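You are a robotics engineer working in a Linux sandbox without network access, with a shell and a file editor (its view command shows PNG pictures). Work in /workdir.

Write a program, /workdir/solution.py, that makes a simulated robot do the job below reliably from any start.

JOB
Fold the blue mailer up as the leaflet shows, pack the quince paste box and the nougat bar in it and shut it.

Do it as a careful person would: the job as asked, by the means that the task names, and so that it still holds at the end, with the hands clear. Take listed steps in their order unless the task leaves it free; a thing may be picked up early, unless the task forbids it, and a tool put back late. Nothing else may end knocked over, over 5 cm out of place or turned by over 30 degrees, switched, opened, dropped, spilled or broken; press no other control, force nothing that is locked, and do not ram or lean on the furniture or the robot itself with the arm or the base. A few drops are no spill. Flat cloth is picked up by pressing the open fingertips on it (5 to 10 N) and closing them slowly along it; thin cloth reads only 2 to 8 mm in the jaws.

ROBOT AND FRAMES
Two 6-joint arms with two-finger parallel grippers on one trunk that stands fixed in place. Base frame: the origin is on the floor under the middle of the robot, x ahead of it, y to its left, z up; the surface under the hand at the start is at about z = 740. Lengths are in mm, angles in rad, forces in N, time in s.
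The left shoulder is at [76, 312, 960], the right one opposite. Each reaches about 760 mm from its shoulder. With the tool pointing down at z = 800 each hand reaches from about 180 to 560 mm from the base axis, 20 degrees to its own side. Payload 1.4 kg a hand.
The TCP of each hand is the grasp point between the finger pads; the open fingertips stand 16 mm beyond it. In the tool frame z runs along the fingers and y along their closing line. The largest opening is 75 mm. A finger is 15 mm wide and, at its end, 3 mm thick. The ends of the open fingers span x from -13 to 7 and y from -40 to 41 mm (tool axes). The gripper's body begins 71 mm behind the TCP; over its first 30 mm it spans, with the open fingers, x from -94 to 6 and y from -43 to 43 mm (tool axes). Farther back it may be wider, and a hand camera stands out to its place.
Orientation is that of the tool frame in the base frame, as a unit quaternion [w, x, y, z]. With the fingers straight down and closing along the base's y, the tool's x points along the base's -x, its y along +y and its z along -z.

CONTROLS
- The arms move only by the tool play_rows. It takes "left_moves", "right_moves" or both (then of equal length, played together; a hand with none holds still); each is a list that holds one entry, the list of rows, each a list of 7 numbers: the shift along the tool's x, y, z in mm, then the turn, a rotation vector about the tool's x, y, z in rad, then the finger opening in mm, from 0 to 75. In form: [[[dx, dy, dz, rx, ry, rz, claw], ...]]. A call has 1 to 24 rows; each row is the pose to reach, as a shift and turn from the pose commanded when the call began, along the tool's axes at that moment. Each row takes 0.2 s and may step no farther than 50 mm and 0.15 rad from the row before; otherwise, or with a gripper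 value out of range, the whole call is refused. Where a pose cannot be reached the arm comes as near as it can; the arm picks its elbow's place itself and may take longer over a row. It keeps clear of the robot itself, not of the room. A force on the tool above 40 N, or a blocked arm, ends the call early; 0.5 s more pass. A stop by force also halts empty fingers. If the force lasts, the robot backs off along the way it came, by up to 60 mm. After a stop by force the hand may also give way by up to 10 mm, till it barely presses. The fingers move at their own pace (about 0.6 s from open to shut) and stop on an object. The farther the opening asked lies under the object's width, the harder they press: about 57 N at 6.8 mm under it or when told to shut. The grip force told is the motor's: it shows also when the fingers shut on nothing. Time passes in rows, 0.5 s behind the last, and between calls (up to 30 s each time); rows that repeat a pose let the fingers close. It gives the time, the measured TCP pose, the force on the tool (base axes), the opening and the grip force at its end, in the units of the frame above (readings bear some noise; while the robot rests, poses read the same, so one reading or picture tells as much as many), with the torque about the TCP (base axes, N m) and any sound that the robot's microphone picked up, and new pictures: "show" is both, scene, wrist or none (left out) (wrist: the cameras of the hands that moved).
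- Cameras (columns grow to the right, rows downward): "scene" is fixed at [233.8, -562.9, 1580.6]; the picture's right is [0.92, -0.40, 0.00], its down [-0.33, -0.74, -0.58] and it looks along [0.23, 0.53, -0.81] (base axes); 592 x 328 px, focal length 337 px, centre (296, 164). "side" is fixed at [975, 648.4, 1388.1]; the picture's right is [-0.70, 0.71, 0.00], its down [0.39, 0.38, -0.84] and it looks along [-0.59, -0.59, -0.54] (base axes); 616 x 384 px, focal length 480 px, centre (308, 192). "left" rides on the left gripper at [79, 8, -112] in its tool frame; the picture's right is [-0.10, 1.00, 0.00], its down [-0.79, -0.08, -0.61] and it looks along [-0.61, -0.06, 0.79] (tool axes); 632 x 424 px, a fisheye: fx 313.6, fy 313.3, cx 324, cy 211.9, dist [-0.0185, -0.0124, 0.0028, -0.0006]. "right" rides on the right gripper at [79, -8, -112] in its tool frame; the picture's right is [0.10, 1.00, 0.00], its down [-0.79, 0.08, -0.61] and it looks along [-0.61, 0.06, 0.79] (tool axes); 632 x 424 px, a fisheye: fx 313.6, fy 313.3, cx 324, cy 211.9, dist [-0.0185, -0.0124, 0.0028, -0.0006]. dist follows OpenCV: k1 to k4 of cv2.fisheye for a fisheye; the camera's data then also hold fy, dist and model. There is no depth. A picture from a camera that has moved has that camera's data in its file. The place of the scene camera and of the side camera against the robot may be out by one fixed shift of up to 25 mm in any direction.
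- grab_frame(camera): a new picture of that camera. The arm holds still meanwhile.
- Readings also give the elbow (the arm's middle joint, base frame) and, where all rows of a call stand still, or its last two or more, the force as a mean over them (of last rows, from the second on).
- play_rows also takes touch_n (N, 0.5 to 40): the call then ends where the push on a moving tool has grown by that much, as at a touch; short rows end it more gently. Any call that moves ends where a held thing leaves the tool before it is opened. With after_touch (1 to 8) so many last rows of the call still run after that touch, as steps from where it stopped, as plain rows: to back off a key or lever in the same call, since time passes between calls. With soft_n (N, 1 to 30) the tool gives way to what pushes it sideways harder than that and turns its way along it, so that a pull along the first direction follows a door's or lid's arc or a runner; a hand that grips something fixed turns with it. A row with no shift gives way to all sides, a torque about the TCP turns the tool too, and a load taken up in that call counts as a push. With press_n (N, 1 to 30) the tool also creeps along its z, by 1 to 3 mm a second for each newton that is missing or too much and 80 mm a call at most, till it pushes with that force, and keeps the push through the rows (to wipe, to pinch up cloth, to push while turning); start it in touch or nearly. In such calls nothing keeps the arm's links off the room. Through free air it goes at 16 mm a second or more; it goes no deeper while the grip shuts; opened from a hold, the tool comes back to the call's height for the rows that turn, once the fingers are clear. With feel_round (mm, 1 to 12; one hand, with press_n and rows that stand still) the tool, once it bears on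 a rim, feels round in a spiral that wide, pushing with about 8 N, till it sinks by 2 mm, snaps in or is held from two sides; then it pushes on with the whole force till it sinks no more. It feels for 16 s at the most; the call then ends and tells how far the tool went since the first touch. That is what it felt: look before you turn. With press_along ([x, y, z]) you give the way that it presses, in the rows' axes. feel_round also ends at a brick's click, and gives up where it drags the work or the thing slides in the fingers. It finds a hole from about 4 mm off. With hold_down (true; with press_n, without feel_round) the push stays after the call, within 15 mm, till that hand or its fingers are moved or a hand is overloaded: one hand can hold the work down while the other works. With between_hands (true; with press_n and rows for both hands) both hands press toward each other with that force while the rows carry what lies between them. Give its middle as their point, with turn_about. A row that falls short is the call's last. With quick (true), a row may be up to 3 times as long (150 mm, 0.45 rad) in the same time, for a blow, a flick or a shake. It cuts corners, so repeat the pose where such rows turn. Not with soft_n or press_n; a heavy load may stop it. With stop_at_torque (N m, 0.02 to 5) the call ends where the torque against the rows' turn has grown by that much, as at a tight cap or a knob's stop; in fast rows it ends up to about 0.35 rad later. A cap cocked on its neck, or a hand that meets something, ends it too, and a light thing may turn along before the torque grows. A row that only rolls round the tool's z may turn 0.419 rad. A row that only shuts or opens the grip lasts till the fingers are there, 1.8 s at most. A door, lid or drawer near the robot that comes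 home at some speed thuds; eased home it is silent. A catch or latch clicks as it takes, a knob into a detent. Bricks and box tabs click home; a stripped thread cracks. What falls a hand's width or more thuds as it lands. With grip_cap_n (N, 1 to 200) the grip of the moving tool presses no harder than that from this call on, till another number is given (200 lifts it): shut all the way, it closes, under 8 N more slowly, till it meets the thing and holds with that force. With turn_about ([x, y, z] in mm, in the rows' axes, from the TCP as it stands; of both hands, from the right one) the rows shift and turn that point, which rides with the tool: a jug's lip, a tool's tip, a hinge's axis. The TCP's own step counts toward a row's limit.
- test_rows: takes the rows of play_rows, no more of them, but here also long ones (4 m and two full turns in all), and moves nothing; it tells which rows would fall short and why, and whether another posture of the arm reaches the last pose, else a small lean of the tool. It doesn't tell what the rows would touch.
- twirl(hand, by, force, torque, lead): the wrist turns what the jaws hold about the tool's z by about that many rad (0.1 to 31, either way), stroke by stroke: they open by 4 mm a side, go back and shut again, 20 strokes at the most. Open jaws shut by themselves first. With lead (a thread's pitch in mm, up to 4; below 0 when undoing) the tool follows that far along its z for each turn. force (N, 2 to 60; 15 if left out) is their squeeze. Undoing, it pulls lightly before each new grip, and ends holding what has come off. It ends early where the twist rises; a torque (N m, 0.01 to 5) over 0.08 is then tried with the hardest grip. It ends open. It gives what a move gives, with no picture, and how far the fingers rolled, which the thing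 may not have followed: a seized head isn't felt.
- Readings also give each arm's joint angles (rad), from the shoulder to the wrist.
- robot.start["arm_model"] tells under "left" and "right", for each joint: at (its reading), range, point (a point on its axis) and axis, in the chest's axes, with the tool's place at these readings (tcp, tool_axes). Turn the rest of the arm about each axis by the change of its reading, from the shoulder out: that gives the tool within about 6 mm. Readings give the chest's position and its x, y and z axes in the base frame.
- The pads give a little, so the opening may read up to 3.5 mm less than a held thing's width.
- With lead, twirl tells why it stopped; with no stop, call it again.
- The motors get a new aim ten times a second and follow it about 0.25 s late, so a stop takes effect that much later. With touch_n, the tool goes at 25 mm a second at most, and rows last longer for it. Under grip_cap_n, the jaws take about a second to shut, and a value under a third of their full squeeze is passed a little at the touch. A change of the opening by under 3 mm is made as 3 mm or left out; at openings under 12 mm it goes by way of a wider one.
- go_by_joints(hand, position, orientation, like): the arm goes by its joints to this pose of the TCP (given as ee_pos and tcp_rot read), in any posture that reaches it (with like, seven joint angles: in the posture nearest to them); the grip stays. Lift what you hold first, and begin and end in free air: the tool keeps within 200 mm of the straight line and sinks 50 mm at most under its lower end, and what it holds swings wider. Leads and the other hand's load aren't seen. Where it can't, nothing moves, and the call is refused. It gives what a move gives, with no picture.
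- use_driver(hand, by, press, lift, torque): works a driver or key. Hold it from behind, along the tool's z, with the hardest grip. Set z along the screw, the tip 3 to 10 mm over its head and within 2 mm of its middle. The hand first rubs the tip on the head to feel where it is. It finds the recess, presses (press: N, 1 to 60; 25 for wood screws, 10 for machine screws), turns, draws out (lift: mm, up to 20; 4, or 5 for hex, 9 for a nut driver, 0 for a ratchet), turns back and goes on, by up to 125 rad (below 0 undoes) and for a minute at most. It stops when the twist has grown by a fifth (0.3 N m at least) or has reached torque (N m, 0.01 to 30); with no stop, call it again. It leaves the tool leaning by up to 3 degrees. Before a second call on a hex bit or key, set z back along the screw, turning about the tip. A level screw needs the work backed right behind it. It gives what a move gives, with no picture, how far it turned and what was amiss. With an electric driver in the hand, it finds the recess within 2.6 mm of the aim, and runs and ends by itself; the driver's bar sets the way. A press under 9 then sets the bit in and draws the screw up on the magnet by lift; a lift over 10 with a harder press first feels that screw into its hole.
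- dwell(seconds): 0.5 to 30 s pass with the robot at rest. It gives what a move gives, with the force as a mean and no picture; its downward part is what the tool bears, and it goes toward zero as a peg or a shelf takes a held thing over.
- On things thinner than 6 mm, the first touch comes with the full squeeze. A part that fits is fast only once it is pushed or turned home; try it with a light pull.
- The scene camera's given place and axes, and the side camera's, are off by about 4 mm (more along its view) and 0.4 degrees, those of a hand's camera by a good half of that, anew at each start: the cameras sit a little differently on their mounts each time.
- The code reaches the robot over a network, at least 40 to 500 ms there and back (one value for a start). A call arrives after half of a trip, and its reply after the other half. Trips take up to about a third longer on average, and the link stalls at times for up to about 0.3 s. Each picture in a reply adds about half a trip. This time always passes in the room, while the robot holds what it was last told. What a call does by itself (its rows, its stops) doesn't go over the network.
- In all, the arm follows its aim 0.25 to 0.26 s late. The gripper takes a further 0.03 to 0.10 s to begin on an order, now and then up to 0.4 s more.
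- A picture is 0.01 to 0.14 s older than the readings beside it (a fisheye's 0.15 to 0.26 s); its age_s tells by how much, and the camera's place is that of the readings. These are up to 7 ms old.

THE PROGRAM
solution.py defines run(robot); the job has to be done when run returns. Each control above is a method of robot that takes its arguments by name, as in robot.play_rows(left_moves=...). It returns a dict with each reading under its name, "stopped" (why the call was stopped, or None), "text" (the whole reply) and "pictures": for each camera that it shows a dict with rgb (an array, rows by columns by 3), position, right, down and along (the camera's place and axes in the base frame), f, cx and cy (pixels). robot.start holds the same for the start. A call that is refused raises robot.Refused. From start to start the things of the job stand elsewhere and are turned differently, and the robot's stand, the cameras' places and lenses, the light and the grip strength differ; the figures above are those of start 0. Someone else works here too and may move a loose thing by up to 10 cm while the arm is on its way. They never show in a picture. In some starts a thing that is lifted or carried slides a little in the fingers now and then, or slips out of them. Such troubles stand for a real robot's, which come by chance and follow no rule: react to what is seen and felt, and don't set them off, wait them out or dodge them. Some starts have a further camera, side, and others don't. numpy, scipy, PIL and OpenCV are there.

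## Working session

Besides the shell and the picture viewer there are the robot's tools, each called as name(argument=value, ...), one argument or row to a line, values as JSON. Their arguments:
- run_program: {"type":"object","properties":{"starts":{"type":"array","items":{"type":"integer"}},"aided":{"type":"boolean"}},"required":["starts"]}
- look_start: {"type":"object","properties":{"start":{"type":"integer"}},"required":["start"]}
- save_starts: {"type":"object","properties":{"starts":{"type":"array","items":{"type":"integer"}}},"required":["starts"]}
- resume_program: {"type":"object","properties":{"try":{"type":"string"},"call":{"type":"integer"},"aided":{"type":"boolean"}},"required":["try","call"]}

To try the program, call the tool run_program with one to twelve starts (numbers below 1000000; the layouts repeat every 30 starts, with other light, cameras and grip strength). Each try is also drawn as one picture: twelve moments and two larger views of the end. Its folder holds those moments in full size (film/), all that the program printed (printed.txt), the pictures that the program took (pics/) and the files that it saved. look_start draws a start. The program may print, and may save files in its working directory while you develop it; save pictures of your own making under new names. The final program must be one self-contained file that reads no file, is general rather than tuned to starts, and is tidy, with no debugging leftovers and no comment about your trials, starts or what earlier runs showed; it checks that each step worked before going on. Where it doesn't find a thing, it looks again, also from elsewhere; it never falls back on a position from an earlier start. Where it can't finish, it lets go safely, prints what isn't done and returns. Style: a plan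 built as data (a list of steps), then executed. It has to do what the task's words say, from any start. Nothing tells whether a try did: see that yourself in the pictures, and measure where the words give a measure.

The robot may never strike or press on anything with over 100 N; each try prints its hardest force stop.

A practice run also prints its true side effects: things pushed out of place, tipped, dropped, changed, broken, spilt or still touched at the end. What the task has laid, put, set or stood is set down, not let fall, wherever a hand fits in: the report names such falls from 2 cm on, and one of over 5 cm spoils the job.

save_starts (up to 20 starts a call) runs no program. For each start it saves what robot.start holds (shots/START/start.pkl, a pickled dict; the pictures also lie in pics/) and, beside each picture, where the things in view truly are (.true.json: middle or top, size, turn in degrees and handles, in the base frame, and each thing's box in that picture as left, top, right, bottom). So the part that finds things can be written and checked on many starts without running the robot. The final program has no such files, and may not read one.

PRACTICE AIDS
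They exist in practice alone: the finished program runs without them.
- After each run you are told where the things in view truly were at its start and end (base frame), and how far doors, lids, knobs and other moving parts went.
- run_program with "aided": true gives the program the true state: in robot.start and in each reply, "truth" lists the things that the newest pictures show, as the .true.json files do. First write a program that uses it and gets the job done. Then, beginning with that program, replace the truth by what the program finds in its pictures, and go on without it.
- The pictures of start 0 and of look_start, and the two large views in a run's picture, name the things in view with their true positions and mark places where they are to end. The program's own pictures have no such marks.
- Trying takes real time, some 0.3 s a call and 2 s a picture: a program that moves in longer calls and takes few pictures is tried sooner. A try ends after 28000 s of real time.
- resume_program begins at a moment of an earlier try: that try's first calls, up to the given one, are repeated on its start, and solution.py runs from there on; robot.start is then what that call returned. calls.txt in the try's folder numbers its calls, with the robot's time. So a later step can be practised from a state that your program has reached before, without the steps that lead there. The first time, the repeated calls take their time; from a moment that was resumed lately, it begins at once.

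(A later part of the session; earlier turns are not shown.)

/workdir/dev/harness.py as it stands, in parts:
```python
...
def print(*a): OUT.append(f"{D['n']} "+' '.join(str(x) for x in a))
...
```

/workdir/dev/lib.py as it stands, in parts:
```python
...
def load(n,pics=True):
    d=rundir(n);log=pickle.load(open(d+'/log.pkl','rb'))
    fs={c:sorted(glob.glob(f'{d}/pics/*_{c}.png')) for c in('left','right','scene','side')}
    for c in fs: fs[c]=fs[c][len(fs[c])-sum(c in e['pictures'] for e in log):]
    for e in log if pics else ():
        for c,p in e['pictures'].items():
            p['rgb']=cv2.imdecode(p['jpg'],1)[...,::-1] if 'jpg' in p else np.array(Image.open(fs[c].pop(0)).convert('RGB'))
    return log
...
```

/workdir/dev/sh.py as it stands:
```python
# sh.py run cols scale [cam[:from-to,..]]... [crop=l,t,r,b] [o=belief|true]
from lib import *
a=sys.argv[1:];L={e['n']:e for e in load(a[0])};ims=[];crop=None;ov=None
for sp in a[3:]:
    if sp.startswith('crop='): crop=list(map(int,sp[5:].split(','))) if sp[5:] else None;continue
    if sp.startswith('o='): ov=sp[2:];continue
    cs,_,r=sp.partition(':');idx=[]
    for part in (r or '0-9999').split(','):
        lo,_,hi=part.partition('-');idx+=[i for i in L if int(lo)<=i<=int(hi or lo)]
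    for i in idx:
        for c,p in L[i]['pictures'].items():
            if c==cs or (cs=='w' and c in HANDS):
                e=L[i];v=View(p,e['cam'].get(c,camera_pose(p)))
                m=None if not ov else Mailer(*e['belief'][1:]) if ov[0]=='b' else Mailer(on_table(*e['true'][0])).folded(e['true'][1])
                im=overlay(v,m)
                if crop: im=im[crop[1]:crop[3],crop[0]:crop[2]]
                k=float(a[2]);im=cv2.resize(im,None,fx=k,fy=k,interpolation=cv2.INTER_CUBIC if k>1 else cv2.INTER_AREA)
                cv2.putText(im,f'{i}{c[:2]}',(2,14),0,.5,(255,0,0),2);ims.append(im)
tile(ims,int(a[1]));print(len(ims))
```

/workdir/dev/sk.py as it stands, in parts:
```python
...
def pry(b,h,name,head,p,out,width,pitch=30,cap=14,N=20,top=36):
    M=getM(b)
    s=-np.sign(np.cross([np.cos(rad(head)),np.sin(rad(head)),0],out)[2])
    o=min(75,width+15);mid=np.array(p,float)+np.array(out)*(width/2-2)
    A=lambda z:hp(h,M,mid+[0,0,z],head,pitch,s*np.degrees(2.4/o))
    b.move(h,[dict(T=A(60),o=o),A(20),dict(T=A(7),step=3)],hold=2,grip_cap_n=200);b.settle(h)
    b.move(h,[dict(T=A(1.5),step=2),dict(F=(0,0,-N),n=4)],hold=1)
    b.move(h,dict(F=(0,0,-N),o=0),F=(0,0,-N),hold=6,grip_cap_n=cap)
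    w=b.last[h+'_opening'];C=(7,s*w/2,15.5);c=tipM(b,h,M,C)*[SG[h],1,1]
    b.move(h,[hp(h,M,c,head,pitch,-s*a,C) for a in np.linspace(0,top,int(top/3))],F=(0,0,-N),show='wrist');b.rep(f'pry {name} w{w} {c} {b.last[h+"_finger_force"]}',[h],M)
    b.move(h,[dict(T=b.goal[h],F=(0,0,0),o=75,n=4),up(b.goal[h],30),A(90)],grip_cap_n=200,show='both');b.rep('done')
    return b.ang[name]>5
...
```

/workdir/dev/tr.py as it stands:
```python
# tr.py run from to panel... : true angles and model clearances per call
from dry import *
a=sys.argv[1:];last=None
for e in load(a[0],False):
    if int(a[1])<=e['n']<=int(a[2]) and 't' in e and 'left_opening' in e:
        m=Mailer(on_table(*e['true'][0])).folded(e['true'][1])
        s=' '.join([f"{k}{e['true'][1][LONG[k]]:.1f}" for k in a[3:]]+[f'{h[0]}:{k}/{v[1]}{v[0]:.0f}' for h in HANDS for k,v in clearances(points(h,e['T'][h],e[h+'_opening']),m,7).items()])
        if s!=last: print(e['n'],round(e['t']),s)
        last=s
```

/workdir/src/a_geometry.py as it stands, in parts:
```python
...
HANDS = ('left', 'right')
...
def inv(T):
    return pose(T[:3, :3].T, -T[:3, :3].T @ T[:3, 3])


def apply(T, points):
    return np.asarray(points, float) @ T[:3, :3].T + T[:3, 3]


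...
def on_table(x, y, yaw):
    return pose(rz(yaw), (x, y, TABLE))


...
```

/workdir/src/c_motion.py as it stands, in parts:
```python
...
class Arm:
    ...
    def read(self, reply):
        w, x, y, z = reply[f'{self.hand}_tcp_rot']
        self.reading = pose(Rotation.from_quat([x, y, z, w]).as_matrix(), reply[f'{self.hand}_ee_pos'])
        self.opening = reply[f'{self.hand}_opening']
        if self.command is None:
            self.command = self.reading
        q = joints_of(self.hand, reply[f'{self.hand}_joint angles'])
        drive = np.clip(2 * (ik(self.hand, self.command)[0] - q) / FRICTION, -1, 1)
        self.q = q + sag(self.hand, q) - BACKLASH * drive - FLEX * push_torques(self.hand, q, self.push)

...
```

run_program(
  starts=[32,53,31,43,47,34],
  aided=true,
)

```text
start 32: the program ran to its end; ended at 1655 s after 820 calls; force stops 0; side effects: pk box front is still touched; picture: runs/060_start32/film.png
truly, at the start (base frame, mm): blue mailer middle [427.0, -142.0, 741.0], turned 31.0 degrees; quince paste box middle [370.0, 394.0, 749.0], turned 3.0 degrees; blue mailer inside top [425.0, -139.0, 743.0], turned 31.0 degrees; nougat bar middle [637.0, -241.0, 748.0], turned -102.0 degrees; blue mailer left outer wall middle [316.0, -210.0, 741.0], turned to -0.0 degrees (shut 90.0, open 0.0); blue mailer left wall top middle [286.0, -228.0, 741.0], turned to -0.0 degrees (shut 90.0, open 0.0); blue mailer left front ear middle [370.0, -281.0, 741.0], turned to -0.0 degrees (shut 90.0, open 0.0); blue mailer left inner wall middle [257.0, -246.0, 741.0], turned to 0.0 degrees (shut 90.0, open 0.0); blue mailer left back ear middle [277.0, -129.0, 741.0], turned to 0.0 degrees (shut 90.0, open 0.0); blue mailer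 front wall middle [474.0, -219.0, 741.0], turned to 0.0 degrees (shut 90.0, open 0.0); blue mailer tuck flap middle [289.0, 84.0, 741.0], turned to -0.0 degrees (shut 90.0, open 0.0); blue mailer back wall middle [380.0, -65.0, 741.0], turned to -0.0 degrees (shut 90.0, open 0.0); blue mailer lid middle [333.0, 11.0, 741.0], turned to -0.0 degrees (shut 90.0, open 0.0); blue mailer left lid wing middle [239.0, -46.0, 741.0], turned to 0.0 degrees (shut 90.0, open 0.0); blue mailer right lid wing middle [427.0, 69.0, 741.0], turned to 0.0 degrees (shut 90.0, open 0.0); blue mailer right outer wall middle [538.0, -74.0, 741.0], turned to -0.0 degrees (shut 90.0, open 0.0)
truly, at the end (base frame, mm): blue mailer middle [414.0, 4.0, 741.0], turned -89.0 degrees; quince paste box middle [414.0, 16.0, 752.0], turned -90.0 degrees; blue mailer inside top [418.0, 4.0, 743.0], turned -89.0 degrees; nougat bar middle [417.0, -15.0, 770.0], turned 91.0 degrees; blue mailer left front ear middle [379.0, 99.0, 772.0], turned to 89.5 degrees (shut 90.0, open 0.0); blue mailer front wall middle [355.0, 3.0, 773.0], turned to 89.6 degrees (shut 90.0, open 0.0); blue mailer left inner wall middle [412.0, 95.0, 775.0], turned to 97.7 degrees (shut 90.0, open 0.0); blue mailer left wall top middle [412.0, 99.0, 805.0], turned to 81.5 degrees (shut 90.0, open 0.0); blue mailer left outer wall middle [412.0, 103.0, 773.0], turned to 89.6 degrees (shut 90.0, open 0.0); blue mailer left back ear middle [445.0, 100.0, 772.0], turned to 89.5 degrees (shut 90.0, open 0.0); blue mailer left lid wing middle [448.0, 92.0, 862.0], turned to 88.0 degrees (shut 90.0, open 0.0); blue mailer back wall middle [473.0, 5.0, 773.0], turned to 89.4 degrees (shut 90.0, open 0.0); blue mailer lid middle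 [472.0, 5.0, 862.0], turned to 1.8 degrees (shut 90.0, open 0.0); blue mailer right front ear middle [382.0, -92.0, 772.0], turned to 89.5 degrees (shut 90.0, open 0.0); blue mailer right inner wall middle [415.0, -87.0, 775.0], turned to 98.7 degrees (shut 90.0, open 0.0); blue mailer right wall top middle [415.0, -91.0, 805.0], turned to 80.5 degrees (shut 90.0, open 0.0)
truly, parts that move: blue mailer left outer wall turns from 90 (shut) to 0 (open) degrees: -0 at the start, -0 to 90.5 on the way, 89.6 at the end; blue mailer left wall top turns from 90 (shut) to 0 (open) degrees: -0 at the start, -0 to 99.5 on the way, 81.5 at the end; blue mailer left front ear turns from 90 (shut) to 0 (open) degrees: -0 at the start, -27.2 to 155.7 on the way, 89.5 at the end; blue mailer left inner wall turns from 90 (shut) to 0 (open) degrees: 0 at the start, 0 to 109.6 on the way, 97.7 at the end; blue mailer left back ear turns from 90 (shut) to 0 (open) degrees: 0 at the start, -21.9 to 158 on the way, 89.5 at the end; blue mailer front wall turns from 90 (shut) to 0 (open) degrees: 0 at the start, 0 to 147.6 on the way, 89.6 at the end; blue mailer tuck flap turns from 90 (shut) to 0 (open) degrees: -0 at the start, -0.1 to -0 on the way, -0.1 at the end; blue mailer back wall turns from 90 (shut) to 0 (open) degrees: -0 at the start, -0.1 to 145.5 on the way, 89.4 at the end

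start 53: the program ran to its end; ended at 1515 s after 818 calls; force stops 0; side effects: none; picture: runs/060_start53/film.png
truly, at the start (base frame, mm): blue mailer middle [435.0, 40.0, 741.0], turned -165.0 degrees; quince paste box middle [593.0, 258.0, 749.0], turned -168.0 degrees; blue mailer inside top [436.0, 36.0, 743.0], turned -165.0 degrees; nougat bar middle [388.0, -265.0, 748.0], turned -94.0 degrees; blue mailer right lid wing middle [376.0, -163.0, 741.0], turned to 0.0 degrees (shut 90.0, open 0.0); blue mailer tuck flap middle [505.0, -215.0, 741.0], turned to -0.0 degrees (shut 90.0, open 0.0); blue mailer front wall middle [411.0, 127.0, 741.0], turned to 0.0 degrees (shut 90.0, open 0.0); blue mailer right back ear middle [342.0, -78.0, 741.0], turned to 0.0 degrees (shut 90.0, open 0.0); blue mailer right front ear middle [295.0, 94.0, 741.0], turned to -0.0 degrees (shut 90.0, open 0.0); blue mailer lid middle [483.0, -133.0, 741.0], turned to -0.0 degrees (shut 90.0, open 0.0)
truly, at the end (base frame, mm): blue mailer middle [483.0, 25.0, 741.0], turned -46.0 degrees; quince paste box middle [471.0, 31.0, 752.0], turned 132.0 degrees; blue mailer inside top [486.0, 28.0, 743.0], turned -46.0 degrees; blue mailer left wall top middle [417.0, 94.0, 805.0], turned to 82.1 degrees (shut 90.0, open 0.0); blue mailer left back ear middle [440.0, 116.0, 771.0], turned to 89.5 degrees (shut 90.0, open 0.0); blue mailer left outer wall middle [415.0, 96.0, 773.0], turned to 89.6 degrees (shut 90.0, open 0.0); blue mailer left lid wing middle [423.0, 88.0, 779.0], turned to 89.1 degrees (shut 90.0, open 0.0); blue mailer left inner wall middle [420.0, 91.0, 774.0], turned to 97.2 degrees (shut 90.0, open 0.0); blue mailer left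 front ear middle [393.0, 71.0, 772.0], turned to 89.5 degrees (shut 90.0, open 0.0); blue mailer right front ear middle [525.0, -67.0, 772.0], turned to 89.5 degrees (shut 90.0, open 0.0); blue mailer lid middle [483.0, 25.0, 802.0], turned to 91.1 degrees (shut 90.0, open 0.0); blue mailer front wall middle [440.0, -16.0, 773.0], turned to 89.2 degrees (shut 90.0, open 0.0); blue mailer tuck flap middle [442.0, -14.0, 772.0], turned to 88.5 degrees (shut 90.0, open 0.0); blue mailer right wall top middle [549.0, -44.0, 805.0], turned to 80.9 degrees (shut 90.0, open 0.0); blue mailer back wall middle [525.0, 65.0, 773.0], turned to 91.2 degrees (shut 90.0, open 0.0); blue mailer right lid wing middle [544.0, -38.0, 779.0], turned to 89.4 degrees (shut 90.0, open 0.0)
truly, parts that move: blue mailer right lid wing turns from 90 (shut) to 0 (open) degrees: 0 at the start, -25.5 to 151 on the way, 89.4 at the end; blue mailer tuck flap turns from 90 (shut) to 0 (open) degrees: -0 at the start, -0.3 to 124.2 on the way, 88.5 at the end; blue mailer front wall turns from 90 (shut) to 0 (open) degrees: 0 at the start, 0 to 148 on the way, 89.2 at the end; blue mailer right back ear turns from 90 (shut) to 0 (open) degrees: 0 at the start, -20.7 to 155.3 on the way, 89.5 at the end; blue mailer right front ear turns from 90 (shut) to 0 (open) degrees: -0 at the start, -27.8 to 154.8 on the way, 89.5 at the end; blue mailer lid turns from 90 (shut) to 0 (open) degrees: -0 at the start, -0.1 to 91.1 on the way, 91.1 at the end; blue mailer left front ear turns from 90 (shut) to 0 (open) degrees: -0 at the start, -27.8 to 153.4 on the way, 89.5 at the end; blue mailer back wall turns from 90 (shut) to 0 (open) degrees: -0 at the start, -0 to 145 on the way, 91.2 at the end

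start 31: the program ran to its end; ended at 1529 s after 823 calls; force stops 0; side effects: none; picture: runs/060_start31/film.png
truly, at the start (base frame, mm): blue mailer middle [333.0, -92.0, 741.0], turned 155.0 degrees; quince paste box middle [546.0, 231.0, 749.0], turned 92.0 degrees; blue mailer inside top [331.0, -96.0, 743.0], turned 155.0 degrees; nougat bar middle [397.0, -467.0, 748.0], turned -118.0 degrees; blue mailer left lid wing middle [359.0, -302.0, 741.0], turned to 0.0 degrees (shut 90.0, open 0.0); blue mailer right front ear middle [260.0, 39.0, 741.0], turned to -0.0 degrees (shut 90.0, open 0.0); blue mailer lid middle [259.0, -255.0, 741.0], turned to -0.0 degrees (shut 90.0, open 0.0); blue mailer front wall middle [371.0, -10.0, 741.0], turned to 0.0 degrees (shut 90.0, open 0.0); blue mailer left back ear middle [406.0, -224.0, 741.0], turned to 0.0 degrees (shut 90.0, open 0.0); blue mailer tuck flap middle [223.0, -333.0, 741.0], turned to -0.0 degrees (shut 90.0, open 0.0); blue mailer back wall middle [295.0, -175.0, 741.0], turned to -0.0 degrees (shut 90.0, open 0.0); blue mailer right outer wall middle [215.0, -38.0, 741.0], turned to -0.0 degrees (shut 90.0, open 0.0); blue mailer right wall top middle [183.0, -24.0, 741.0], turned to -0.0 degrees (shut 90.0, open 0.0); blue mailer right inner wall middle [152.0, -9.0, 741.0], turned to -0.0 degrees (shut 90.0, open 0.0); blue mailer right lid wing middle [158.0, -210.0, 741.0], turned to 0.0 degrees (shut 90.0, open 0.0); blue mailer left outer wall middle [451.0, -146.0, 741.0], turned to -0.0 degrees (shut 90.0, open 0.0)
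truly, at the end (base frame, mm): blue mailer middle [472.0, 19.0, 741.0], turned -51.0 degrees; blue mailer inside top [475.0, 21.0, 743.0], turned -51.0 degrees; nougat bar middle [512.0, 26.0, 764.0], turned 129.0 degrees; blue mailer left wall top middle [412.0, 92.0, 805.0], turned to 82.0 degrees (shut 90.0, open 0.0); blue mailer left back ear middle [437.0, 113.0, 771.0], turned to 89.5 degrees (shut 90.0, open 0.0); blue mailer left outer wall middle [410.0, 95.0, 773.0], turned to 89.6 degrees (shut 90.0, open 0.0); blue mailer left lid wing middle [418.0, 86.0, 779.0], turned to 91.2 degrees (shut 90.0, open 0.0); blue mailer left inner wall middle [414.0, 89.0, 774.0], turned to 97.3 degrees (shut 90.0, open 0.0); blue mailer left front ear middle [386.0, 71.0, 772.0], turned to 89.5 degrees (shut 90.0, open 0.0); blue mailer right front ear middle [507.0, -76.0, 772.0], turned to 89.5 degrees (shut 90.0, open 0.0); blue mailer lid middle [473.0, 19.0, 802.0], turned to 91.2 degrees (shut 90.0, open 0.0); blue mailer right wall top middle [533.0, -55.0, 805.0], turned to 80.7 degrees (shut 90.0, open 0.0); blue mailer front wall middle [426.0, -19.0, 773.0], turned to 89.4 degrees (shut 90.0, open 0.0); blue mailer tuck flap middle [429.0, -17.0, 772.0], turned to 88.4 degrees (shut 90.0, open 0.0); blue mailer back wall middle [517.0, 56.0, 773.0], turned to 90.8 degrees (shut 90.0, open 0.0); blue mailer right lid wing middle [528.0, -48.0, 779.0], turned to 89.2 degrees (shut 90.0, open 0.0)
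truly, parts that move: blue mailer left lid wing turns from 90 (shut) to 0 (open) degrees: 0 at the start, 0 to 152.8 on the way, 91.2 at the end; blue mailer right front ear turns from 90 (shut) to 0 (open) degrees: -0 at the start, -27.8 to 155.4 on the way, 89.5 at the end; blue mailer lid turns from 90 (shut) to 0 (open) degrees: -0 at the start, -6.5 to 91.5 on the way, 91.2 at the end; blue mailer front wall turns from 90 (shut) to 0 (open) degrees: 0 at the start, 0 to 148.1 on the way, 89.4 at the end; blue mailer left back ear turns from 90 (shut) to 0 (open) degrees: 0 at the start, -24.9 to 155.2 on the way, 89.5 at the end; blue mailer tuck flap turns from 90 (shut) to 0 (open) degrees: -0 at the start, -0 to 134.4 on the way, 88.4 at the end; blue mailer back wall turns from 90 (shut) to 0 (open) degrees: -0 at the start, -0 to 146.5 on the way, 90.8 at the end; blue mailer right outer wall turns from 90 (shut) to 0 (open) degrees: -0 at the start, -0 to 90.4 on the way, 89.6 at the end

start 43: the program ran to its end; ended at 1737 s after 901 calls; force stops 0; side effects: pk quince was dropped, not set down; quince paste box was let fall 7 cm into its place; picture: runs/060_start43/film.png
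truly, at the start (base frame, mm): blue mailer middle [440.0, -37.0, 741.0], turned -93.0 degrees; quince paste box middle [431.0, 290.0, 749.0], turned 40.0 degrees; blue mailer inside top [444.0, -37.0, 743.0], turned -93.0 degrees; nougat bar middle [467.0, -312.0, 748.0], turned 39.0 degrees; blue mailer left front ear middle [357.0, 89.0, 741.0], turned to -0.0 degrees (shut 90.0, open 0.0); blue mailer right front ear middle [344.0, -153.0, 741.0], turned to -0.0 degrees (shut 90.0, open 0.0); blue mailer front wall middle [350.0, -32.0, 741.0], turned to 0.0 degrees (shut 90.0, open 0.0); blue mailer left wall top middle [449.0, 128.0, 741.0], turned to 0.0 degrees (shut 90.0, open 0.0); blue mailer left outer wall middle [447.0, 93.0, 741.0], turned to -0.0 degrees (shut 90.0, open 0.0); blue mailer left inner wall middle [451.0, 162.0, 741.0], turned to 0.0 degrees (shut 90.0, open 0.0); blue mailer right outer wall middle [433.0, -167.0, 741.0], turned to -0.0 degrees (shut 90.0, open 0.0); blue mailer right wall top middle [431.0, -201.0, 741.0], turned to 0.0 degrees (shut 90.0, open 0.0); blue mailer right inner wall middle [429.0, -236.0, 741.0], turned to 0.0 degrees (shut 90.0, open 0.0); blue mailer left back ear middle [535.0, 79.0, 741.0], turned to 0.0 degrees (shut 90.0, open 0.0); blue mailer back wall middle [530.0, -42.0, 741.0], turned to -0.0 degrees (shut 90.0, open 0.0); blue mailer right back ear middle [522.0, -163.0, 741.0], turned to 0.0 degrees (shut 90.0, open 0.0)
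truly, at the end (base frame, mm): blue mailer middle [455.0, 10.0, 741.0], turned -51.0 degrees; quince paste box middle [443.0, 15.0, 752.0], turned -54.0 degrees; blue mailer inside top [458.0, 13.0, 743.0], turned -51.0 degrees; nougat bar middle [464.0, -1.0, 770.0], turned 126.0 degrees; blue mailer left wall top middle [394.0, 84.0, 805.0], turned to 81.5 degrees (shut 90.0, open 0.0); blue mailer left back ear middle [420.0, 104.0, 771.0], turned to 89.5 degrees (shut 90.0, open 0.0); blue mailer left outer wall middle [392.0, 87.0, 773.0], turned to 89.6 degrees (shut 90.0, open 0.0); blue mailer left lid wing middle [400.0, 79.0, 779.0], turned to 89.1 degrees (shut 90.0, open 0.0); blue mailer left inner wall middle [397.0, 81.0, 775.0], turned to 97.8 degrees (shut 90.0, open 0.0); blue mailer left front ear middle [369.0, 63.0, 772.0], turned to 89.5 degrees (shut 90.0, open 0.0); blue mailer right front ear middle [489.0, -84.0, 772.0], turned to 89.5 degrees (shut 90.0, open 0.0); blue mailer right wall top middle [515.0, -63.0, 805.0], turned to 80.7 degrees (shut 90.0, open 0.0); blue mailer front wall middle [408.0, -27.0, 773.0], turned to 89.3 degrees (shut 90.0, open 0.0); blue mailer lid middle [455.0, 11.0, 802.0], turned to 91.5 degrees (shut 90.0, open 0.0); blue mailer tuck flap middle [411.0, -25.0, 772.0], turned to 88.1 degrees (shut 90.0, open 0.0); blue mailer right lid wing middle [510.0, -56.0, 779.0], turned to 90.7 degrees (shut 90.0, open 0.0)
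truly, parts that move: blue mailer left front ear turns from 90 (shut) to 0 (open) degrees: -0 at the start, -29.9 to 153.7 on the way, 89.5 at the end; blue mailer right front ear turns from 90 (shut) to 0 (open) degrees: -0 at the start, -29.9 to 152.5 on the way, 89.5 at the end; blue mailer front wall turns from 90 (shut) to 0 (open) degrees: 0 at the start, 0 to 148.8 on the way, 89.3 at the end; blue mailer left wall top turns from 90 (shut) to 0 (open) degrees: 0 at the start, 0 to 97.6 on the way, 81.5 at the end; blue mailer left outer wall turns from 90 (shut) to 0 (open) degrees: -0 at the start, -0.1 to 90.4 on the way, 89.6 at the end; blue mailer left inner wall turns from 90 (shut) to 0 (open) degrees: 0 at the start, 0 to 109.3 on the way, 97.8 at the end; blue mailer right outer wall turns from 90 (shut) to 0 (open) degrees: -0 at the start, -0 to 90.4 on the way, 89.6 at the end; blue mailer right wall top turns from 90 (shut) to 0 (open) degrees: 0 at the start, 0 to 99.6 on the way, 80.7 at the end

start 47: the program ran to its end; ended at 263 s after 142 calls; force stops 0; side effects: none; picture: runs/060_start47/film.png
truly, at the start (base frame, mm): blue mailer middle [484.0, 207.0, 741.0], turned -178.0 degrees; quince paste box middle [440.0, 415.0, 749.0], turned 44.0 degrees; blue mailer inside top [485.0, 203.0, 743.0], turned -178.0 degrees; nougat bar middle [232.0, 36.0, 748.0], turned -92.0 degrees; blue mailer right lid wing middle [381.0, 23.0, 741.0], turned to 0.0 degrees (shut 90.0, open 0.0); blue mailer right back ear middle [367.0, 113.0, 741.0], turned to 0.0 degrees (shut 90.0, open 0.0); blue mailer right inner wall middle [285.0, 199.0, 741.0], turned to 0.0 degrees (shut 90.0, open 0.0); blue mailer right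 front ear middle [360.0, 292.0, 741.0], turned to -0.0 degrees (shut 90.0, open 0.0); blue mailer right wall top middle [320.0, 201.0, 741.0], turned to 0.0 degrees (shut 90.0, open 0.0); blue mailer right outer wall middle [355.0, 202.0, 741.0], turned to -0.0 degrees (shut 90.0, open 0.0); blue mailer lid middle [492.0, 28.0, 741.0], turned to -0.0 degrees (shut 90.0, open 0.0); blue mailer tuck flap middle [495.0, -57.0, 741.0], turned to -0.0 degrees (shut 90.0, open 0.0); blue mailer back wall middle [488.0, 117.0, 741.0], turned to -0.0 degrees (shut 90.0, open 0.0); blue mailer front wall middle [481.0, 297.0, 741.0], turned to 0.0 degrees (shut 90.0, open 0.0); blue mailer left lid wing middle [602.0, 32.0, 741.0], turned to 0.0 degrees (shut 90.0, open 0.0); blue mailer left back ear middle [609.0, 123.0, 741.0], turned to 0.0 degrees (shut 90.0, open 0.0)
truly, at the end (base frame, mm): blue mailer middle [484.0, 207.0, 741.0], turned -178.0 degrees; quince paste box middle [390.0, 445.0, 749.0], turned 30.0 degrees; blue mailer inside top [485.0, 203.0, 743.0], turned -178.0 degrees; nougat bar middle [232.0, 36.0, 748.0], turned -92.0 degrees; blue mailer right front ear middle [360.0, 292.0, 741.0], turned to -0.0 degrees (shut 90.0, open 0.0); blue mailer right outer wall middle [355.0, 202.0, 741.0], turned to -0.0 degrees (shut 90.0, open 0.0); blue mailer right wall top middle [320.0, 201.0, 741.0], turned to 0.0 degrees (shut 90.0, open 0.0); blue mailer right inner wall middle [285.0, 199.0, 741.0], turned to 0.0 degrees (shut 90.0, open 0.0); blue mailer front wall middle [481.0, 297.0, 741.0], turned to 0.0 degrees (shut 90.0, open 0.0); blue mailer right back ear middle [367.0, 113.0, 741.0], turned to 0.0 degrees (shut 90.0, open 0.0); blue mailer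 back wall middle [488.0, 117.0, 741.0], turned to -0.0 degrees (shut 90.0, open 0.0); blue mailer right lid wing middle [381.0, 23.0, 741.0], turned to 0.0 degrees (shut 90.0, open 0.0); blue mailer left front ear middle [602.0, 301.0, 741.0], turned to -0.0 degrees (shut 90.0, open 0.0); blue mailer tuck flap middle [495.0, -57.0, 741.0], turned to -0.0 degrees (shut 90.0, open 0.0); blue mailer left outer wall middle [614.0, 212.0, 741.0], turned to -0.0 degrees (shut 90.0, open 0.0); blue mailer lid middle [492.0, 28.0, 741.0], turned to -0.0 degrees (shut 90.0, open 0.0)
truly, parts that move: blue mailer right lid wing turns from 90 (shut) to 0 (open) degrees: 0 at the start, 0 to 0 on the way, 0 at the end; blue mailer right back ear turns from 90 (shut) to 0 (open) degrees: 0 at the start, 0 to 0 on the way, 0 at the end; blue mailer right inner wall turns from 90 (shut) to 0 (open) degrees: 0 at the start, 0 to 0 on the way, 0 at the end; blue mailer right front ear turns from 90 (shut) to 0 (open) degrees: -0 at the start, -0 to -0 on the way, -0 at the end; blue mailer right wall top turns from 90 (shut) to 0 (open) degrees: 0 at the start, 0 to 0 on the way, 0 at the end; blue mailer right outer wall turns from 90 (shut) to 0 (open) degrees: -0 at the start, -0 to -0 on the way, -0 at the end; blue mailer lid turns from 90 (shut) to 0 (open) degrees: -0 at the start, -0 to -0 on the way, -0 at the end; blue mailer tuck flap turns from 90 (shut) to 0 (open) degrees: -0 at the start, -0 to -0 on the way, -0 at the end

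start 34: the program ran to its end; ended at 1470 s after 736 calls; force stops 0; side effects: none; picture: runs/060_start34/film.png
truly, at the start (base frame, mm): blue mailer middle [436.0, 46.0, 741.0], turned -62.0 degrees; quince paste box middle [482.0, 404.0, 749.0], turned 97.0 degrees; blue mailer inside top [440.0, 48.0, 743.0], turned -62.0 degrees; nougat bar middle [464.0, -362.0, 748.0], turned 47.0 degrees; blue mailer left inner wall middle [342.0, 221.0, 741.0], turned to 0.0 degrees (shut 90.0, open 0.0); blue mailer left wall top middle [358.0, 191.0, 741.0], turned to 0.0 degrees (shut 90.0, open 0.0); blue mailer left outer wall middle [374.0, 161.0, 741.0], turned to -0.0 degrees (shut 90.0, open 0.0); blue mailer left front ear middle [300.0, 110.0, 741.0], turned to -0.0 degrees (shut 90.0, open 0.0); blue mailer left back ear middle [457.0, 195.0, 741.0], turned to 0.0 degrees (shut 90.0, open 0.0); blue mailer right front ear middle [416.0, -103.0, 741.0], turned to -0.0 degrees (shut 90.0, open 0.0); blue mailer front wall middle [357.0, 3.0, 741.0], turned to 0.0 degrees (shut 90.0, open 0.0); blue mailer left lid wing middle [542.0, 229.0, 741.0], turned to 0.0 degrees (shut 90.0, open 0.0); blue mailer back wall middle [516.0, 89.0, 741.0], turned to -0.0 degrees (shut 90.0, open 0.0); blue mailer right outer wall middle [498.0, -68.0, 741.0], turned to -0.0 degrees (shut 90.0, open 0.0); blue mailer right wall top middle [515.0, -99.0, 741.0], turned to 0.0 degrees (shut 90.0, open 0.0); blue mailer right inner wall middle [531.0, -129.0, 741.0], turned to 0.0 degrees (shut 90.0, open 0.0)
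truly, at the end (base frame, mm): blue mailer middle [461.0, 2.0, 741.0], turned -132.0 degrees; quince paste box middle [462.0, 15.0, 752.0], turned -134.0 degrees; blue mailer inside top [464.0, -1.0, 743.0], turned -132.0 degrees; nougat bar middle [330.0, -266.0, 748.0], turned -151.0 degrees; blue mailer right lid wing middle [434.0, -123.0, 863.0], turned to -9.8 degrees (shut 90.0, open 0.0); blue mailer tuck flap middle [507.0, -40.0, 947.0], turned to -0.0 degrees (shut 90.0, open 0.0); blue mailer right wall top middle [396.0, -68.0, 805.0], turned to 80.2 degrees (shut 90.0, open 0.0); blue mailer right outer wall middle [394.0, -71.0, 773.0], turned to 89.6 degrees (shut 90.0, open 0.0); blue mailer right inner wall middle [399.0, -66.0, 775.0], turned to 99.0 degrees (shut 90.0, open 0.0); blue mailer lid middle [505.0, -39.0, 862.0], turned to -0.7 degrees (shut 90.0, open 0.0); blue mailer left front ear middle [501.0, 94.0, 772.0], turned to 89.5 degrees (shut 90.0, open 0.0); blue mailer front wall middle [417.0, 42.0, 773.0], turned to 89.6 degrees (shut 90.0, open 0.0); blue mailer left wall top middle [525.0, 72.0, 805.0], turned to 81.6 degrees (shut 90.0, open 0.0); blue mailer left inner wall middle [522.0, 69.0, 774.0], turned to 97.6 degrees (shut 90.0, open 0.0); blue mailer left lid wing middle [580.0, 43.0, 863.0], turned to 1.4 degrees (shut 90.0, open 0.0); blue mailer left outer wall middle [527.0, 74.0, 773.0], turned to 89.6 degrees (shut 90.0, open 0.0)
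truly, parts that move: blue mailer left inner wall turns from 90 (shut) to 0 (open) degrees: 0 at the start, 0 to 106.3 on the way, 97.6 at the end; blue mailer left wall top turns from 90 (shut) to 0 (open) degrees: 0 at the start, 0 to 98.8 on the way, 81.6 at the end; blue mailer left outer wall turns from 90 (shut) to 0 (open) degrees: -0 at the start, -0 to 90.5 on the way, 89.6 at the end; blue mailer left front ear turns from 90 (shut) to 0 (open) degrees: -0 at the start, -32.2 to 159.3 on the way, 89.5 at the end; blue mailer left back ear turns from 90 (shut) to 0 (open) degrees: 0 at the start, -20.6 to 156.8 on the way, 89.5 at the end; blue mailer right front ear turns from 90 (shut) to 0 (open) degrees: -0 at the start, -32.2 to 157.6 on the way, 89.5 at the end; blue mailer front wall turns from 90 (shut) to 0 (open) degrees: 0 at the start, 0 to 149.4 on the way, 89.6 at the end; blue mailer left lid wing turns from 90 (shut) to 0 (open) degrees: 0 at the start, 0 to 4.8 on the way, 1.4 at the end
```

```bash
cd /workdir/dev; cat > o.sh <<'E'
#!/bin/bash
# o.sh N : compact out.txt of the last N runs (verbose move lines left out)
for d in $(ls -d /workdir/runs/* | tail -${1:-1}); do echo; echo "== $(basename $d)"; grep -v '^[0-9]* [lr](' $d/out.txt | sed -E 's/\] [a-z_]+ +/] /; s/ +/ /g; s/! heard click, click/CC/; s/ $//' | cut -c1-${2:-130} | tr '\n' ';'; done; echo
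E
./o.sh 6
```

```text
== 060_start31
53 [0] misfit 1.7 3.1 err (1.2,1.0,-0.0);74 [1];94 [2];114 [3];156 [4];224 [5] misfit 2.8 4.1 err (0.6,0.8,-0.1);271 [6] F37;292 [7] rfe-13 lfe-13 F88;335 look err (-0.7,-0.5,0.1) lbe-9/1 | L6 B140 rW-25 rbe-8;356 [8] lbe-12 L1 B87 rW-4 rbe-12;393 [9] B73 rbe90;401 look err (-0.7,-0.0,0.1) rfe-4/-13 F81/88 |;421 look err (-1.0,-0.3,0.1) F81/87 | rfe92;421 [10];459 look err (-0.9,-2.8,0.1) rW-23/-4 | lbe90 B65;459 [11];463 look err (-1.3,-2.4,0.1) rW-23/-4 |;483 look err (-0.4,-2.1,0.3) rW-18/-4 | lfe93;483 [12];487 look err (-0.5,-2.2,0.3) rW-18/-4 |;509 CC;517 look err (0.6,-1.3,0.3) rW-14/-4 | B88 lO90 lT80 lI99 lfe90;517 [13];548 CC;556 [14] rfe90 rO90 rT80 rI99;610 [15];660 [16];699 look err (-1.0,-1.4,-0.0) F83/90 | lW85;703 look err (-0.1,-1.7,0.1) F82/90 |;719 look err (-1.1,-2.2,0.1) F82/90 | lW91;719 [17];736 look err (-0.1,1.4,0.1) F83/90 |;755 look err (-0.4,1.7,0.4) rW98/89 F83/89 | rW89;755 [18];759 look err (0.3,2.8,0.3) F87/91 |;788 [19];818 ROOM 0 left (4,82,22,88,146,16) (524,202,833);823 look err (-0.8,-2.1,-0.1) T69/88 |;823 [20];823 END;823 t=1529 real=2583;
== 060_start32
53 [0] misfit 2.3 3.9 err (-5.8,-2.8,-0.3);74 [1];95 [2];139 [3];181 [4];249 [5] misfit 2.5 4.5 err (0.3,1.5,-0.0);320 [6] F36;325 ROOM 1 right (68,49,87,36,127,8) (308,50,784);341 [7] lfe-13 F88 rfe-13;384 look err (-1.8,0.0,0.1) lbe-8/1 | B140 rW-26 L8 rbe-8;405 [8] lbe-10 B87 rW-4 L5 rbe-10;442 [9] B67 rbe89;470 look err (0.7,-1.6,-0.2) rfe102/92 | rfe92;470 [10];513 look err (1.0,-3.9,0.0) | lbe93;513 [11];541 look err (-0.2,-2.1,0.1) F81/88 | lfe92;541 [12];545 look err (-0.3,-2.1,0.1) F81/88 |;564 ! stopped in row 5 (left hand) the held thing left the tool; the comman;568 CC;576 [13] lfe90 lO90 lT80 lI99 lbe90 B88;608 CC;616 [14] rfe90 rO90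 rT80 rI99;633 look err (-0.6,-4.2,0.3) | F90;670 [15] L3;713 look err (-0.3,-4.1,0.1) |;720 [16] B90;755 look err (-0.5,-3.4,-0.0) lW98/88 | lW88;755 [17];820 [18] FAILED rW86;820 t=1654 real=2712;
== 060_start34
53 [0] misfit 2.1 11.0 err (7.1,11.9,1.7);74 [1];94 [2];112 [3];141 [4];209 [5] misfit 2.8 9.5 err (0.1,-1.0,-0.3);256 [6] F36;277 [7] lfe-16 rfe-16 F89;280 ROOM -15 left (24,7,70,103,122,89) (332,368,1096);281 ROOM -9 left (21,4,77,97,121,85) (334,351,1082);300 fold the back wall up: the move ended early: ["row 1 (row 1: the arm can't take that pose from this posture; short by 0.0 mm a;356 look err (2.7,-1.1,0.2) lbe-10/1 | B140 L7 rbe-9 rW-31;377 [8] lbe-9 B86 L1 rW-10;414 [9] B64 rbe89;442 [10] rfe93;459 look err (2.9,0.5,0.3) rW-17/-10 |;485 look err (-0.7,-2.3,0.3) rW-22/-10 | lbe92 B68;485 [11];489 look err (-0.9,-2.3,0.3) rW-24/-10 |;509 look err (1.7,0.3,0.4) rW-24/-10 | lfe94;509 [12];513 look err (1.7,0.2,0.4) rW-24/-10 |;535 CC;543 look err (0.8,-1.6,0.4) rW-24/-10 | lI99 lT80 lO90 lbe90 lfe90 B88;543 [13];578 CC;586 [14] rfe90 rI99 rT80 rO90;640 [15] L-1;676 ! stopped in row 16 (right hand) the held thing left the tool; the comman;680 pack the nougat bar: the nougat bar slipped out of the fingers;723 ! stopped in row 10 (right hand) the held thing left the tool; the comman;727 pack the nougat bar: the nougat bar slipped out of the fingers;736 [16] FAILED;736 t=1469 real=2205;
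== 060_start43
54 [0] misfit 1.6 4.0 err (9.0,3.7,0.6);75 [1];93 [2];111 [3];153 [4];222 [5] misfit 2.3 5.0 err (1.1,-0.3,-0.2);281 [6] F38;291 ROOM -7 right (25,95,14,95,30,-35) (395,-1,767);293 ROOM -7 right (25,95,14,95,30,-35) (395,-1,767);302 [7] rfe-15 lfe-15 F89;345 look err (0.8,-1.4,0.4) lbe-6/1 | rbe-6 rW-25 B139 L9;366 look err (-0.2,-0.0,-0.0) B92/86 L0/8 | lbe-6 rW-5 B86;366 [8];370 look err (-0.6,0.4,0.1) lbe-12/-6 B92/86 L0/8 |;378 look err (-0.1,-0.7,-0.2) L0/7 | B79;382 look err (1.3,-1.2,-0.2) L0/7 |;403 look err (0.8,0.5,-0.1) L0/7 | rbe92 B66;403 [9];407 look err (0.1,0.5,-0.1) L0/7 |;411 look err (-0.1,-0.1,-0.1) B73/66 L0/7 |;431 look err (-0.2,-1.3,0.0) F81/88 B73/66 L0/7 | rfe90;431 [10];440 look err (-1.0,0.6,0.2) rW-13/-5 L0/7 |;448 look err (0.9,1.5,0.2) rW-14/-5 B73/67 L0/7 |;469 look err (-0.3,-0.2,0.3) rbe86/92 rW-15/-5 L0/7 | lbe92;469 [11];473 look err (-0.6,-0.2,0.3) rW-16/-5 L0/7 |;477 look err (-0.1,-0.2,0.1) rbe86/92 rW-16/-5 L0/7 |;497 look err (0.9,0.8,0.4) rW-16/-5 L0/7 | lfe90;497 [12];501 look err (0.6,0.6,0.2) F81/87 rW-17/-5 L0/7 |;505 look err (0.4,1.7,-0.1) rbe86/92 rW-19/-5 L0/7 | F87;524 ! stopped in row 4 (left hand) the held thing left the tool; the comman;528 CC;536 look err (0.7,-1.4,-0.1) F83/89 rW-11/-5 L0/6 | lI99 lT80 lO90 F89 lbe90 B88 L6;536 [13];545 look err (-0.5,-0.7,-0.1) L0/6 |;550 look err (0.1,-0.3,0.1) L0/6 |;567 CC;575 look err (1.3,-0.1,-0.0) L0/6 | rI99 rT80 rO90 rbe90;575 [14];584 look err (-1.6,0.1,0.4) L0/6 |;592 look err (0.9,-1.4,-0.0) L0/6 |;600 look err (-0.4,-0.3,-0.4) L0/6 |;617 look err (-2.1,0.8,0.0) L0/6 |;621 pack the quince paste box: the mailer is not seen as it should be;629 look err (-0.8,0.0,-0.2) L0/8 |;651 look err (-0.0,0.5,0.3) L0/8 |;660 look err (-0.4,0.9,-0.2) L0/7 |;668 look err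 (-0.8,-0.7,0.0) L0/7 |;674 [15];699 ROOM -2 right (38,73,18,79,88,-12) (467,18,849);704 [16];716 look err (-0.7,-2.2,-0.1) F82/89 rW-11/-5 |;720 look err (-0.7,-1.4,-0.2) rW-11/-5 |;739 look err (-1.1,-1.2,0.1) F82/89 rW-11/-5 | lW80;743 look err (-1.3,-1.2,0.0) F82/89 rW-12/-5 |;759 look err (-0.6,-0.7,0.1) F81/89 lW97/89 | lW89;759 [17];776 look err (0.9,2.3,-0.4) lW95/89 |;795 look err (0.7,0.7,-0.0) lW96/89 | rW78;799 look err (0.7,0.6,-0.1) lW97/89 |;815 look err (1.5,0.9,-0.1) lW96/89 | rW91 L3;815 [18];819 look err (0.6,1.5,0.1) F88/91 B93/90 L0/4 lW95/89 |;827 look err (0.3,0.2,0.4) L0/4 lW93/89 |;848 look err (-1.0,0.9,0.3) B94/90 L0/6 lW93/89 T54/49 |;866 look err (-1.0,0.6,0.0) B94/90 L0/6 lW93/89 T56/51 |;866 [19];901 look err (-1.3,-0.5,-0.0) lW93/89 |;901 [20];901 END;901 t=1736 real=2914;
== 060_start47
54 [0] misfit 2.1 4.7 err (-5.5,-3.6,-0.3);73 [1];91 [2];98 set the nougat bar aside: the move ended early: ["row 1 (row 1: the arm would meet the robot's body; short by 27.0 mm and 0.0 r;134 set the nougat bar aside: the move ended early: ["row 1 (row 1: the arm would meet the robot's body; short by 5.0 mm and 0.0 r;142 [3] FAILED;142 t=262 real=226;
== 060_start53
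54 [0] misfit 1.8 7.7 err (-12.5,-6.3,-0.9);75 [1];93 [2];113 [3];129 [4];197 [5] misfit 2.6 7.3 err (0.8,0.6,0.0);243 [6] F36;264 [7] F88 rfe-13 lfe-13;307 look err (-3.4,2.1,-0.0) lbe-6/1 | rW-25 rbe-6 L8 B139;328 look err (0.2,0.2,-0.1) L0/7 | rW-3 rbe-9 B87 lbe-9;328 [8];332 look err (-0.6,0.5,0.1) L0/7 |;340 look err (0.1,0.1,-0.1) L0/7 | B79;344 look err (1.0,-1.2,-0.1) L0/7 |;365 look err (-0.1,0.7,-0.0) L0/7 | rbe91 B65;365 [9];369 look err (-0.9,0.4,-0.1) L0/7 |;373 look err (-1.4,-0.2,-0.1) L0/7 |;393 look err (-0.8,-0.9,-0.1) L0/7 | rfe91;393 [10];402 look err (-0.4,0.5,0.1) rW-9/-3 L0/7 |;410 look err (0.3,-0.4,0.2) rW-9/-3 L0/7 |;436 look err (0.4,-0.6,0.1) rW-9/-3 L0/7 | lbe91;436 [11];440 look err (0.4,-0.6,0.1) rW-9/-3 L0/7 |;460 look err (1.6,-0.2,0.2) rW-9/-3 rbe84/91 L0/7 | lfe90;460 [12];464 look err (1.5,0.3,0.1) rW-9/-3 F82/88 rbe84/91 L0/7 |;486 CC;494 look err (0.6,-0.7,0.3) rbe85/91 L0/6 | B88 lO90 lT80 lI99;494 [13];503 look err (-0.5,0.1,0.3) L0/6 |;508 look err (1.3,1.3,0.1) L0/6 |;522 ! stopped in row 4 (right hand) the held thing left the tool; the comman;527 CC;535 look err (-0.1,-0.2,-0.3) L0/6 | L6 rO90 rT80 rI99;535 [14];544 look err (-0.3,1.4,0.2) L0/6 |;552 look err (0.2,-0.9,0.1) L0/6 | F90;560 look err (-0.6,0.9,-0.1) L0/6 |;577 look err (0.0,0.6,-0.1) L0/6 |;581 look err (0.3,2.3,-0.3) L0/6 |;588 [15];592 look err (0.7,0.6,0.7) L0/6 |;638 [16] B90;672 look err (-0.8,-0.8,0.0) F82/90 L0/6 | lW79;676 look err (-1.1,-1.1,0.1) F82/91 L0/6 |;680 look err (-0.4,-0.6,0.0) F82/91 L0/6 |;696 look err (-0.6,-1.5,0.1) F81/91 | lW89;696 [17];732 look err (0.0,-0.1,-0.3) rW102/90 lW96/89 | rW90;732 [18];736 look err (-0.1,1.8,-0.1) F87/91 L0/5 B93/90 lW96/89 |;744 look err (-0.5,0.3,0.2) L0/5 B93/90 lW93/89 |;765 look err (-1.4,1.1,-0.2) F87/91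 T52/47 L0/8 B95/90 lW93/89 |;783 look err (-0.6,1.3,0.1) T55/50 L0/7 B95/90 lW93/89 |;783 [19];818 look err (0.0,-1.4,0.0) lW93/89 |;818 [20];818 END;818 t=1514 real=2580;
```

```bash
cd /workdir/dev; for s in 31 53; do grep '^[0-9]* r(' ../runs/060_start$s/out.txt | awk -v s=$s '$1>(s==31?768:786)' | sed -E 's/ F\([-0-9,]*\)//' | cut -c1-80; echo; done | paste -sd';' | sed 's/ | */ /g; s/ *;/; /g'; cat > q.py <<'E'
from lib import *
for d in sorted(glob.glob('/workdir/runs/0[56][890]_*')):
    if '050' in d: continue
    r=d.split('/')[-1].replace('_start','.');o=[];last=None;F=[]
    for e in load(r,False):
        if 'left_opening' not in e: continue
        for h in HANDS:
            for nm,w in(('nougat bar',40),('quince paste box',55)):
                t=e['items'].get(nm)
                if t and abs(e[h+'_opening']-w)<1.5 and 3<e[h+'_finger_force'] and np.linalg.norm(e['T'][h][:3,3]-t['centre'])<30:
                    if last!=(nm,) and (not o or e['n']-n0>12): o.append(f"\n  {nm[0]}{e['n']} {e[h+'_finger_force']:.0f}N")
                    p=np.round(apply(inv(e['T'][h]),t['centre'])).astype(int);s=f'({p[0]},{p[2]})t{t["tilt"]}'
                    if s!=o[-1]: o.append(s)
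                    n0=e['n']
    if r in('059.12','060.34','060.31'): print(r,*o)
E
python3 q.py
```

```text
772 r(0,49,208) e(-1,-6,-4) o2 (466,17,-55) L-2 T37; 773 r(2,35,201) e(1,-6,-2) o2 L0 T54; 774 r(2,38,189) e(2,-2,-2) o2 L-3 T76; 775 r(-2,45,178) e(-1,0,0) o2 T98 tilt2; 776 r(-1,44,161) e(-1,-1,-3) o30 T104; 777 r(0,33,153) e(1,-3,-2) o40 L-0 T113; 778 r(1,14,146) e(1,-1,1) o45 L7 T118; 780 r(1,17,183) e(0,0,3) o45 L-0 T72; 791 r(0,31,189) e(1,-2,-7) o40 L5 T87; 792 r(-2,21,180) e(0,-1,-6) o40 L10 T96; 793 r(-1,14,172) e(0,1,-4) o40 L12 T104; 794 r(-1,9,169) e(0,7,4) o40; 795 r(0,-1,164) e(1,8,12) o40 L19 T101; 796 r(-1,-4,160) e(0,12,22) o40 L21 T104; 797 r(1,-3,158) e(2,16,34) o40 T110; 798 r(-2,4,156) e(-1,26,41) o40 T118; 799 r(0,4,151) e(2,31,46) o41 T124; 800 r(-2,14,146) e(-1,43,49) o41 T134 F94 tilt3; 801 r(-1,6,137) e(1,41,49) o41 (468,18,-55) L44 T126 F91 tilt14; 802 r(-4,-58,74) e(-1,-11,-15) o42 (478,25,-53) L92 B87 T88 tilt9; 803 r(-2,-43,78) e(3,3,-5) o42 (474,21,-51) L85 B90 T94; 804 r(-2,-48,77) e(4,2,-3) o42; 805 r(-8,-46,83) e(-2,6,1) o42; 806 r(-10,-73,84) e(-3,-7,2) o70; 807 r(-9,-73,72) e(-1,-5,0) o70; 808 r(-9,-72,64) e(-2,-4,0) o70 L92 T88; 809 r(-9,-72,64) e(-2,-4,-1) o70; ; 787 r(-8,18,184) e(-7,-4,-2) o40 T78 L18; 788 r(-8,10,175) e(-6,-4,-1) o40 T88 L23; 789 r(-8,-1,166) e(-6,-3,1) o40 L29; 790 r(-7,-17,149) e(-2,-8,-3) o40 T91 L40; 791 r(-5,-25,134) e(7,-5,-4) o40 (473,22,-49) T97 L49; 792 r(-5,-28,118) e(10,-3,-6) o40 (477,21,-47) T106 L57; 793 r(-3,-13,124) e(13,16,9) o40 T124 L42; 794 r(-3,-22,114) e(14,12,9) o40 T121 L47; 795 r(-12,-26,106) e(5,11,9) o40 L51; 796 r(-12,-34,96) e(4,6,8) o40 T115 L58; 797 r(-14,-40,80) e(2,-2,-9) o40 T103 L72; 798 r(-11,-41,81) e(4,1,-2) o40; 799 r(-15,-40,81) e(1,5,1) o40 (474,21,-47) L74; 800 r(-16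,-42,82) e(0,3,0) o43 T100 L76; 801 r(-18,-58,83) e(-1,0,2) o70 (471,19,-47); 802 r(-18,-60,73) e(-1,-1,0) o70 T95 L84; 803 r(-18,-62,63) e(0,-2,-1) o70 T88 L91; 804 r(-18,-61,63) e(-1,-2,-1) o70; 
059.12 
  n104 7N (5,10)t0 (7,11)t1 (7,11)t2 
  q564 10N (-4,8)t0 (-2,8)t0 (-2,6)t1 (-1,6)t1 (0,7)t1 (-3,7)t0 (-3,6)t0 
  n610 7N (11,6)t0 (11,7)t0 
  n656 12N (10,7)t0 (11,7)t1
060.31 
  q86 8N (0,5)t0 (0,8)t1 (2,6)t1 
  n106 7N (2,6)t0 (1,7)t0 (0,7)t1 
  q593 11N (-1,6)t0 (-1,7)t0 (4,7)t4 (3,7)t1 (2,7)t1 (2,6)t0 (2,7)t1 (1,5)t0 
  n643 6N (3,7)t0 (4,8)t1 (9,6)t6 (13,6)t1 (12,6)t1 (11,4)t1 (12,5)t1 (10,4)t0
060.34 
  q86 8N (14,7)t0 (15,9)t1 (12,8)t1 
  n105 6N (22,8)t0 (22,9)t0 (17,8)t1 
  q623 6N (8,7)t0 (7,8)t0 (1,9)t4 (-1,8)t1 (-2,8)t1 (-2,7)t1 (-2,8)t1 (-2,6)t1 
  n673 6N (-16,12)t0 (-16,13)t0 (15,9)t5 
  n721 12N (19,5)t0 (19,5)t1
```

```bash
cd /workdir/dev; python3 tr.py 60.31 790 803 L T lW rW F | cut -c1-150; cat > q.py <<'E'
from lib import *
for r,lo,hi in(('60.34',670,728),('60.31',660,823)):
  last=None
  for e in load(r,False):
    t=e['items'].get('nougat bar')
    if lo<=e['n']<=hi and 'right_opening' in e:
        s=(t['centre'],t['yaw']) if r=='60.34' else (np.round(apply(inv(on_table(*e['true'][0])),t['centre'])/8)*8).tolist()
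        if s!=last: print(r,e['n'],s,end='; ')
        last=s
E
python3 q.py; python3 sh.py 60.31 3 0.7 right:793,796,798,800,801,802
```

```text
790 1479 L-0.2 T72.0 lW91.2 rW89.2 F90.8 l:B/tip-22 r:T/tip5
791 1480 L5.3 T87.0 lW91.2 rW89.2 F90.8 l:B/tip-22 r:T/tip0
792 1482 L9.6 T96.4 lW91.2 rW89.2 F90.8 l:B/tip-22 r:T/tip2
793 1483 L12.1 T103.5 lW91.2 rW89.2 F90.8 l:B/tip-22 r:L/tip3 r:T/tip2
794 1484 L13.8 T103.2 lW91.2 rW89.2 F90.8 l:B/tip-22 r:L/tip2 r:T/tip0
795 1486 L19.2 T101.4 lW91.2 rW89.2 F90.8 l:B/tip-22 r:L/tip2 r:T/tip0
796 1487 L21.2 T104.3 lW91.2 rW89.2 F90.8 l:B/tip-22 r:L/tip0 r:T/tip-1
797 1488 L21.0 T109.9 lW91.2 rW89.2 F90.8 l:B/tip-22 r:L/tip-0 r:T/tip-1
798 1490 L20.4 T118.1 lW91.2 rW89.2 F90.8 l:B/tip-22 r:L/tip-1 r:T/tip-13
799 1491 L21.1 T124.3 lW91.2 rW89.2 F90.8 l:B/tip-22 r:L/tip0 r:T/tip-9
800 1492 L22.2 T134.4 lW91.2 rW89.2 F94.1 l:B/tip-22 r:L/tip-10 r:T/tip-11
801 1493 L43.5 T125.7 lW91.2 rW89.2 F90.6 l:B/tip0 r:T/fin-28
802 1495 L91.5 T87.6 lW91.2 rW89.2 F88.8 l:B/tip-20
803 1496 L85.1 T93.7 lW91.2 rW89.2 F89.1 l:B/tip-22 r:F/tip3 r:T/tip3
60.34 670 ([365.0, -446.0, 748.0], 59.0); 60.34 673 ([366.0, -447.0, 749.0], 59.0); 60.34 674 ([368.0, -448.0, 763.0], 59.0); 60.34 675 ([341.0, -335.0, 777.0], 154.0); 60.34 676 ([323.0, -268.0, 748.0], -147.0); 60.34 721 ([323.0, -268.0, 749.0], -147.0); 60.34 722 ([328.0, -267.0, 764.0], -147.0); 60.34 723 ([330.0, -266.0, 748.0], -151.0); 60.31 660 [24.0, -8.0, 32.0]; 60.31 756 [16.0, -16.0, 32.0]; 60.31 775 [16.0, -8.0, 32.0]; 60.31 776 [16.0, -16.0, 32.0]; 60.31 800 [16.0, -8.0, 32.0]; 60.31 801 [16.0, -8.0, 48.0]; 60.31 802 [16.0, 40.0, 32.0]; 60.31 803 [16.0, 32.0, 24.0]; 6
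```

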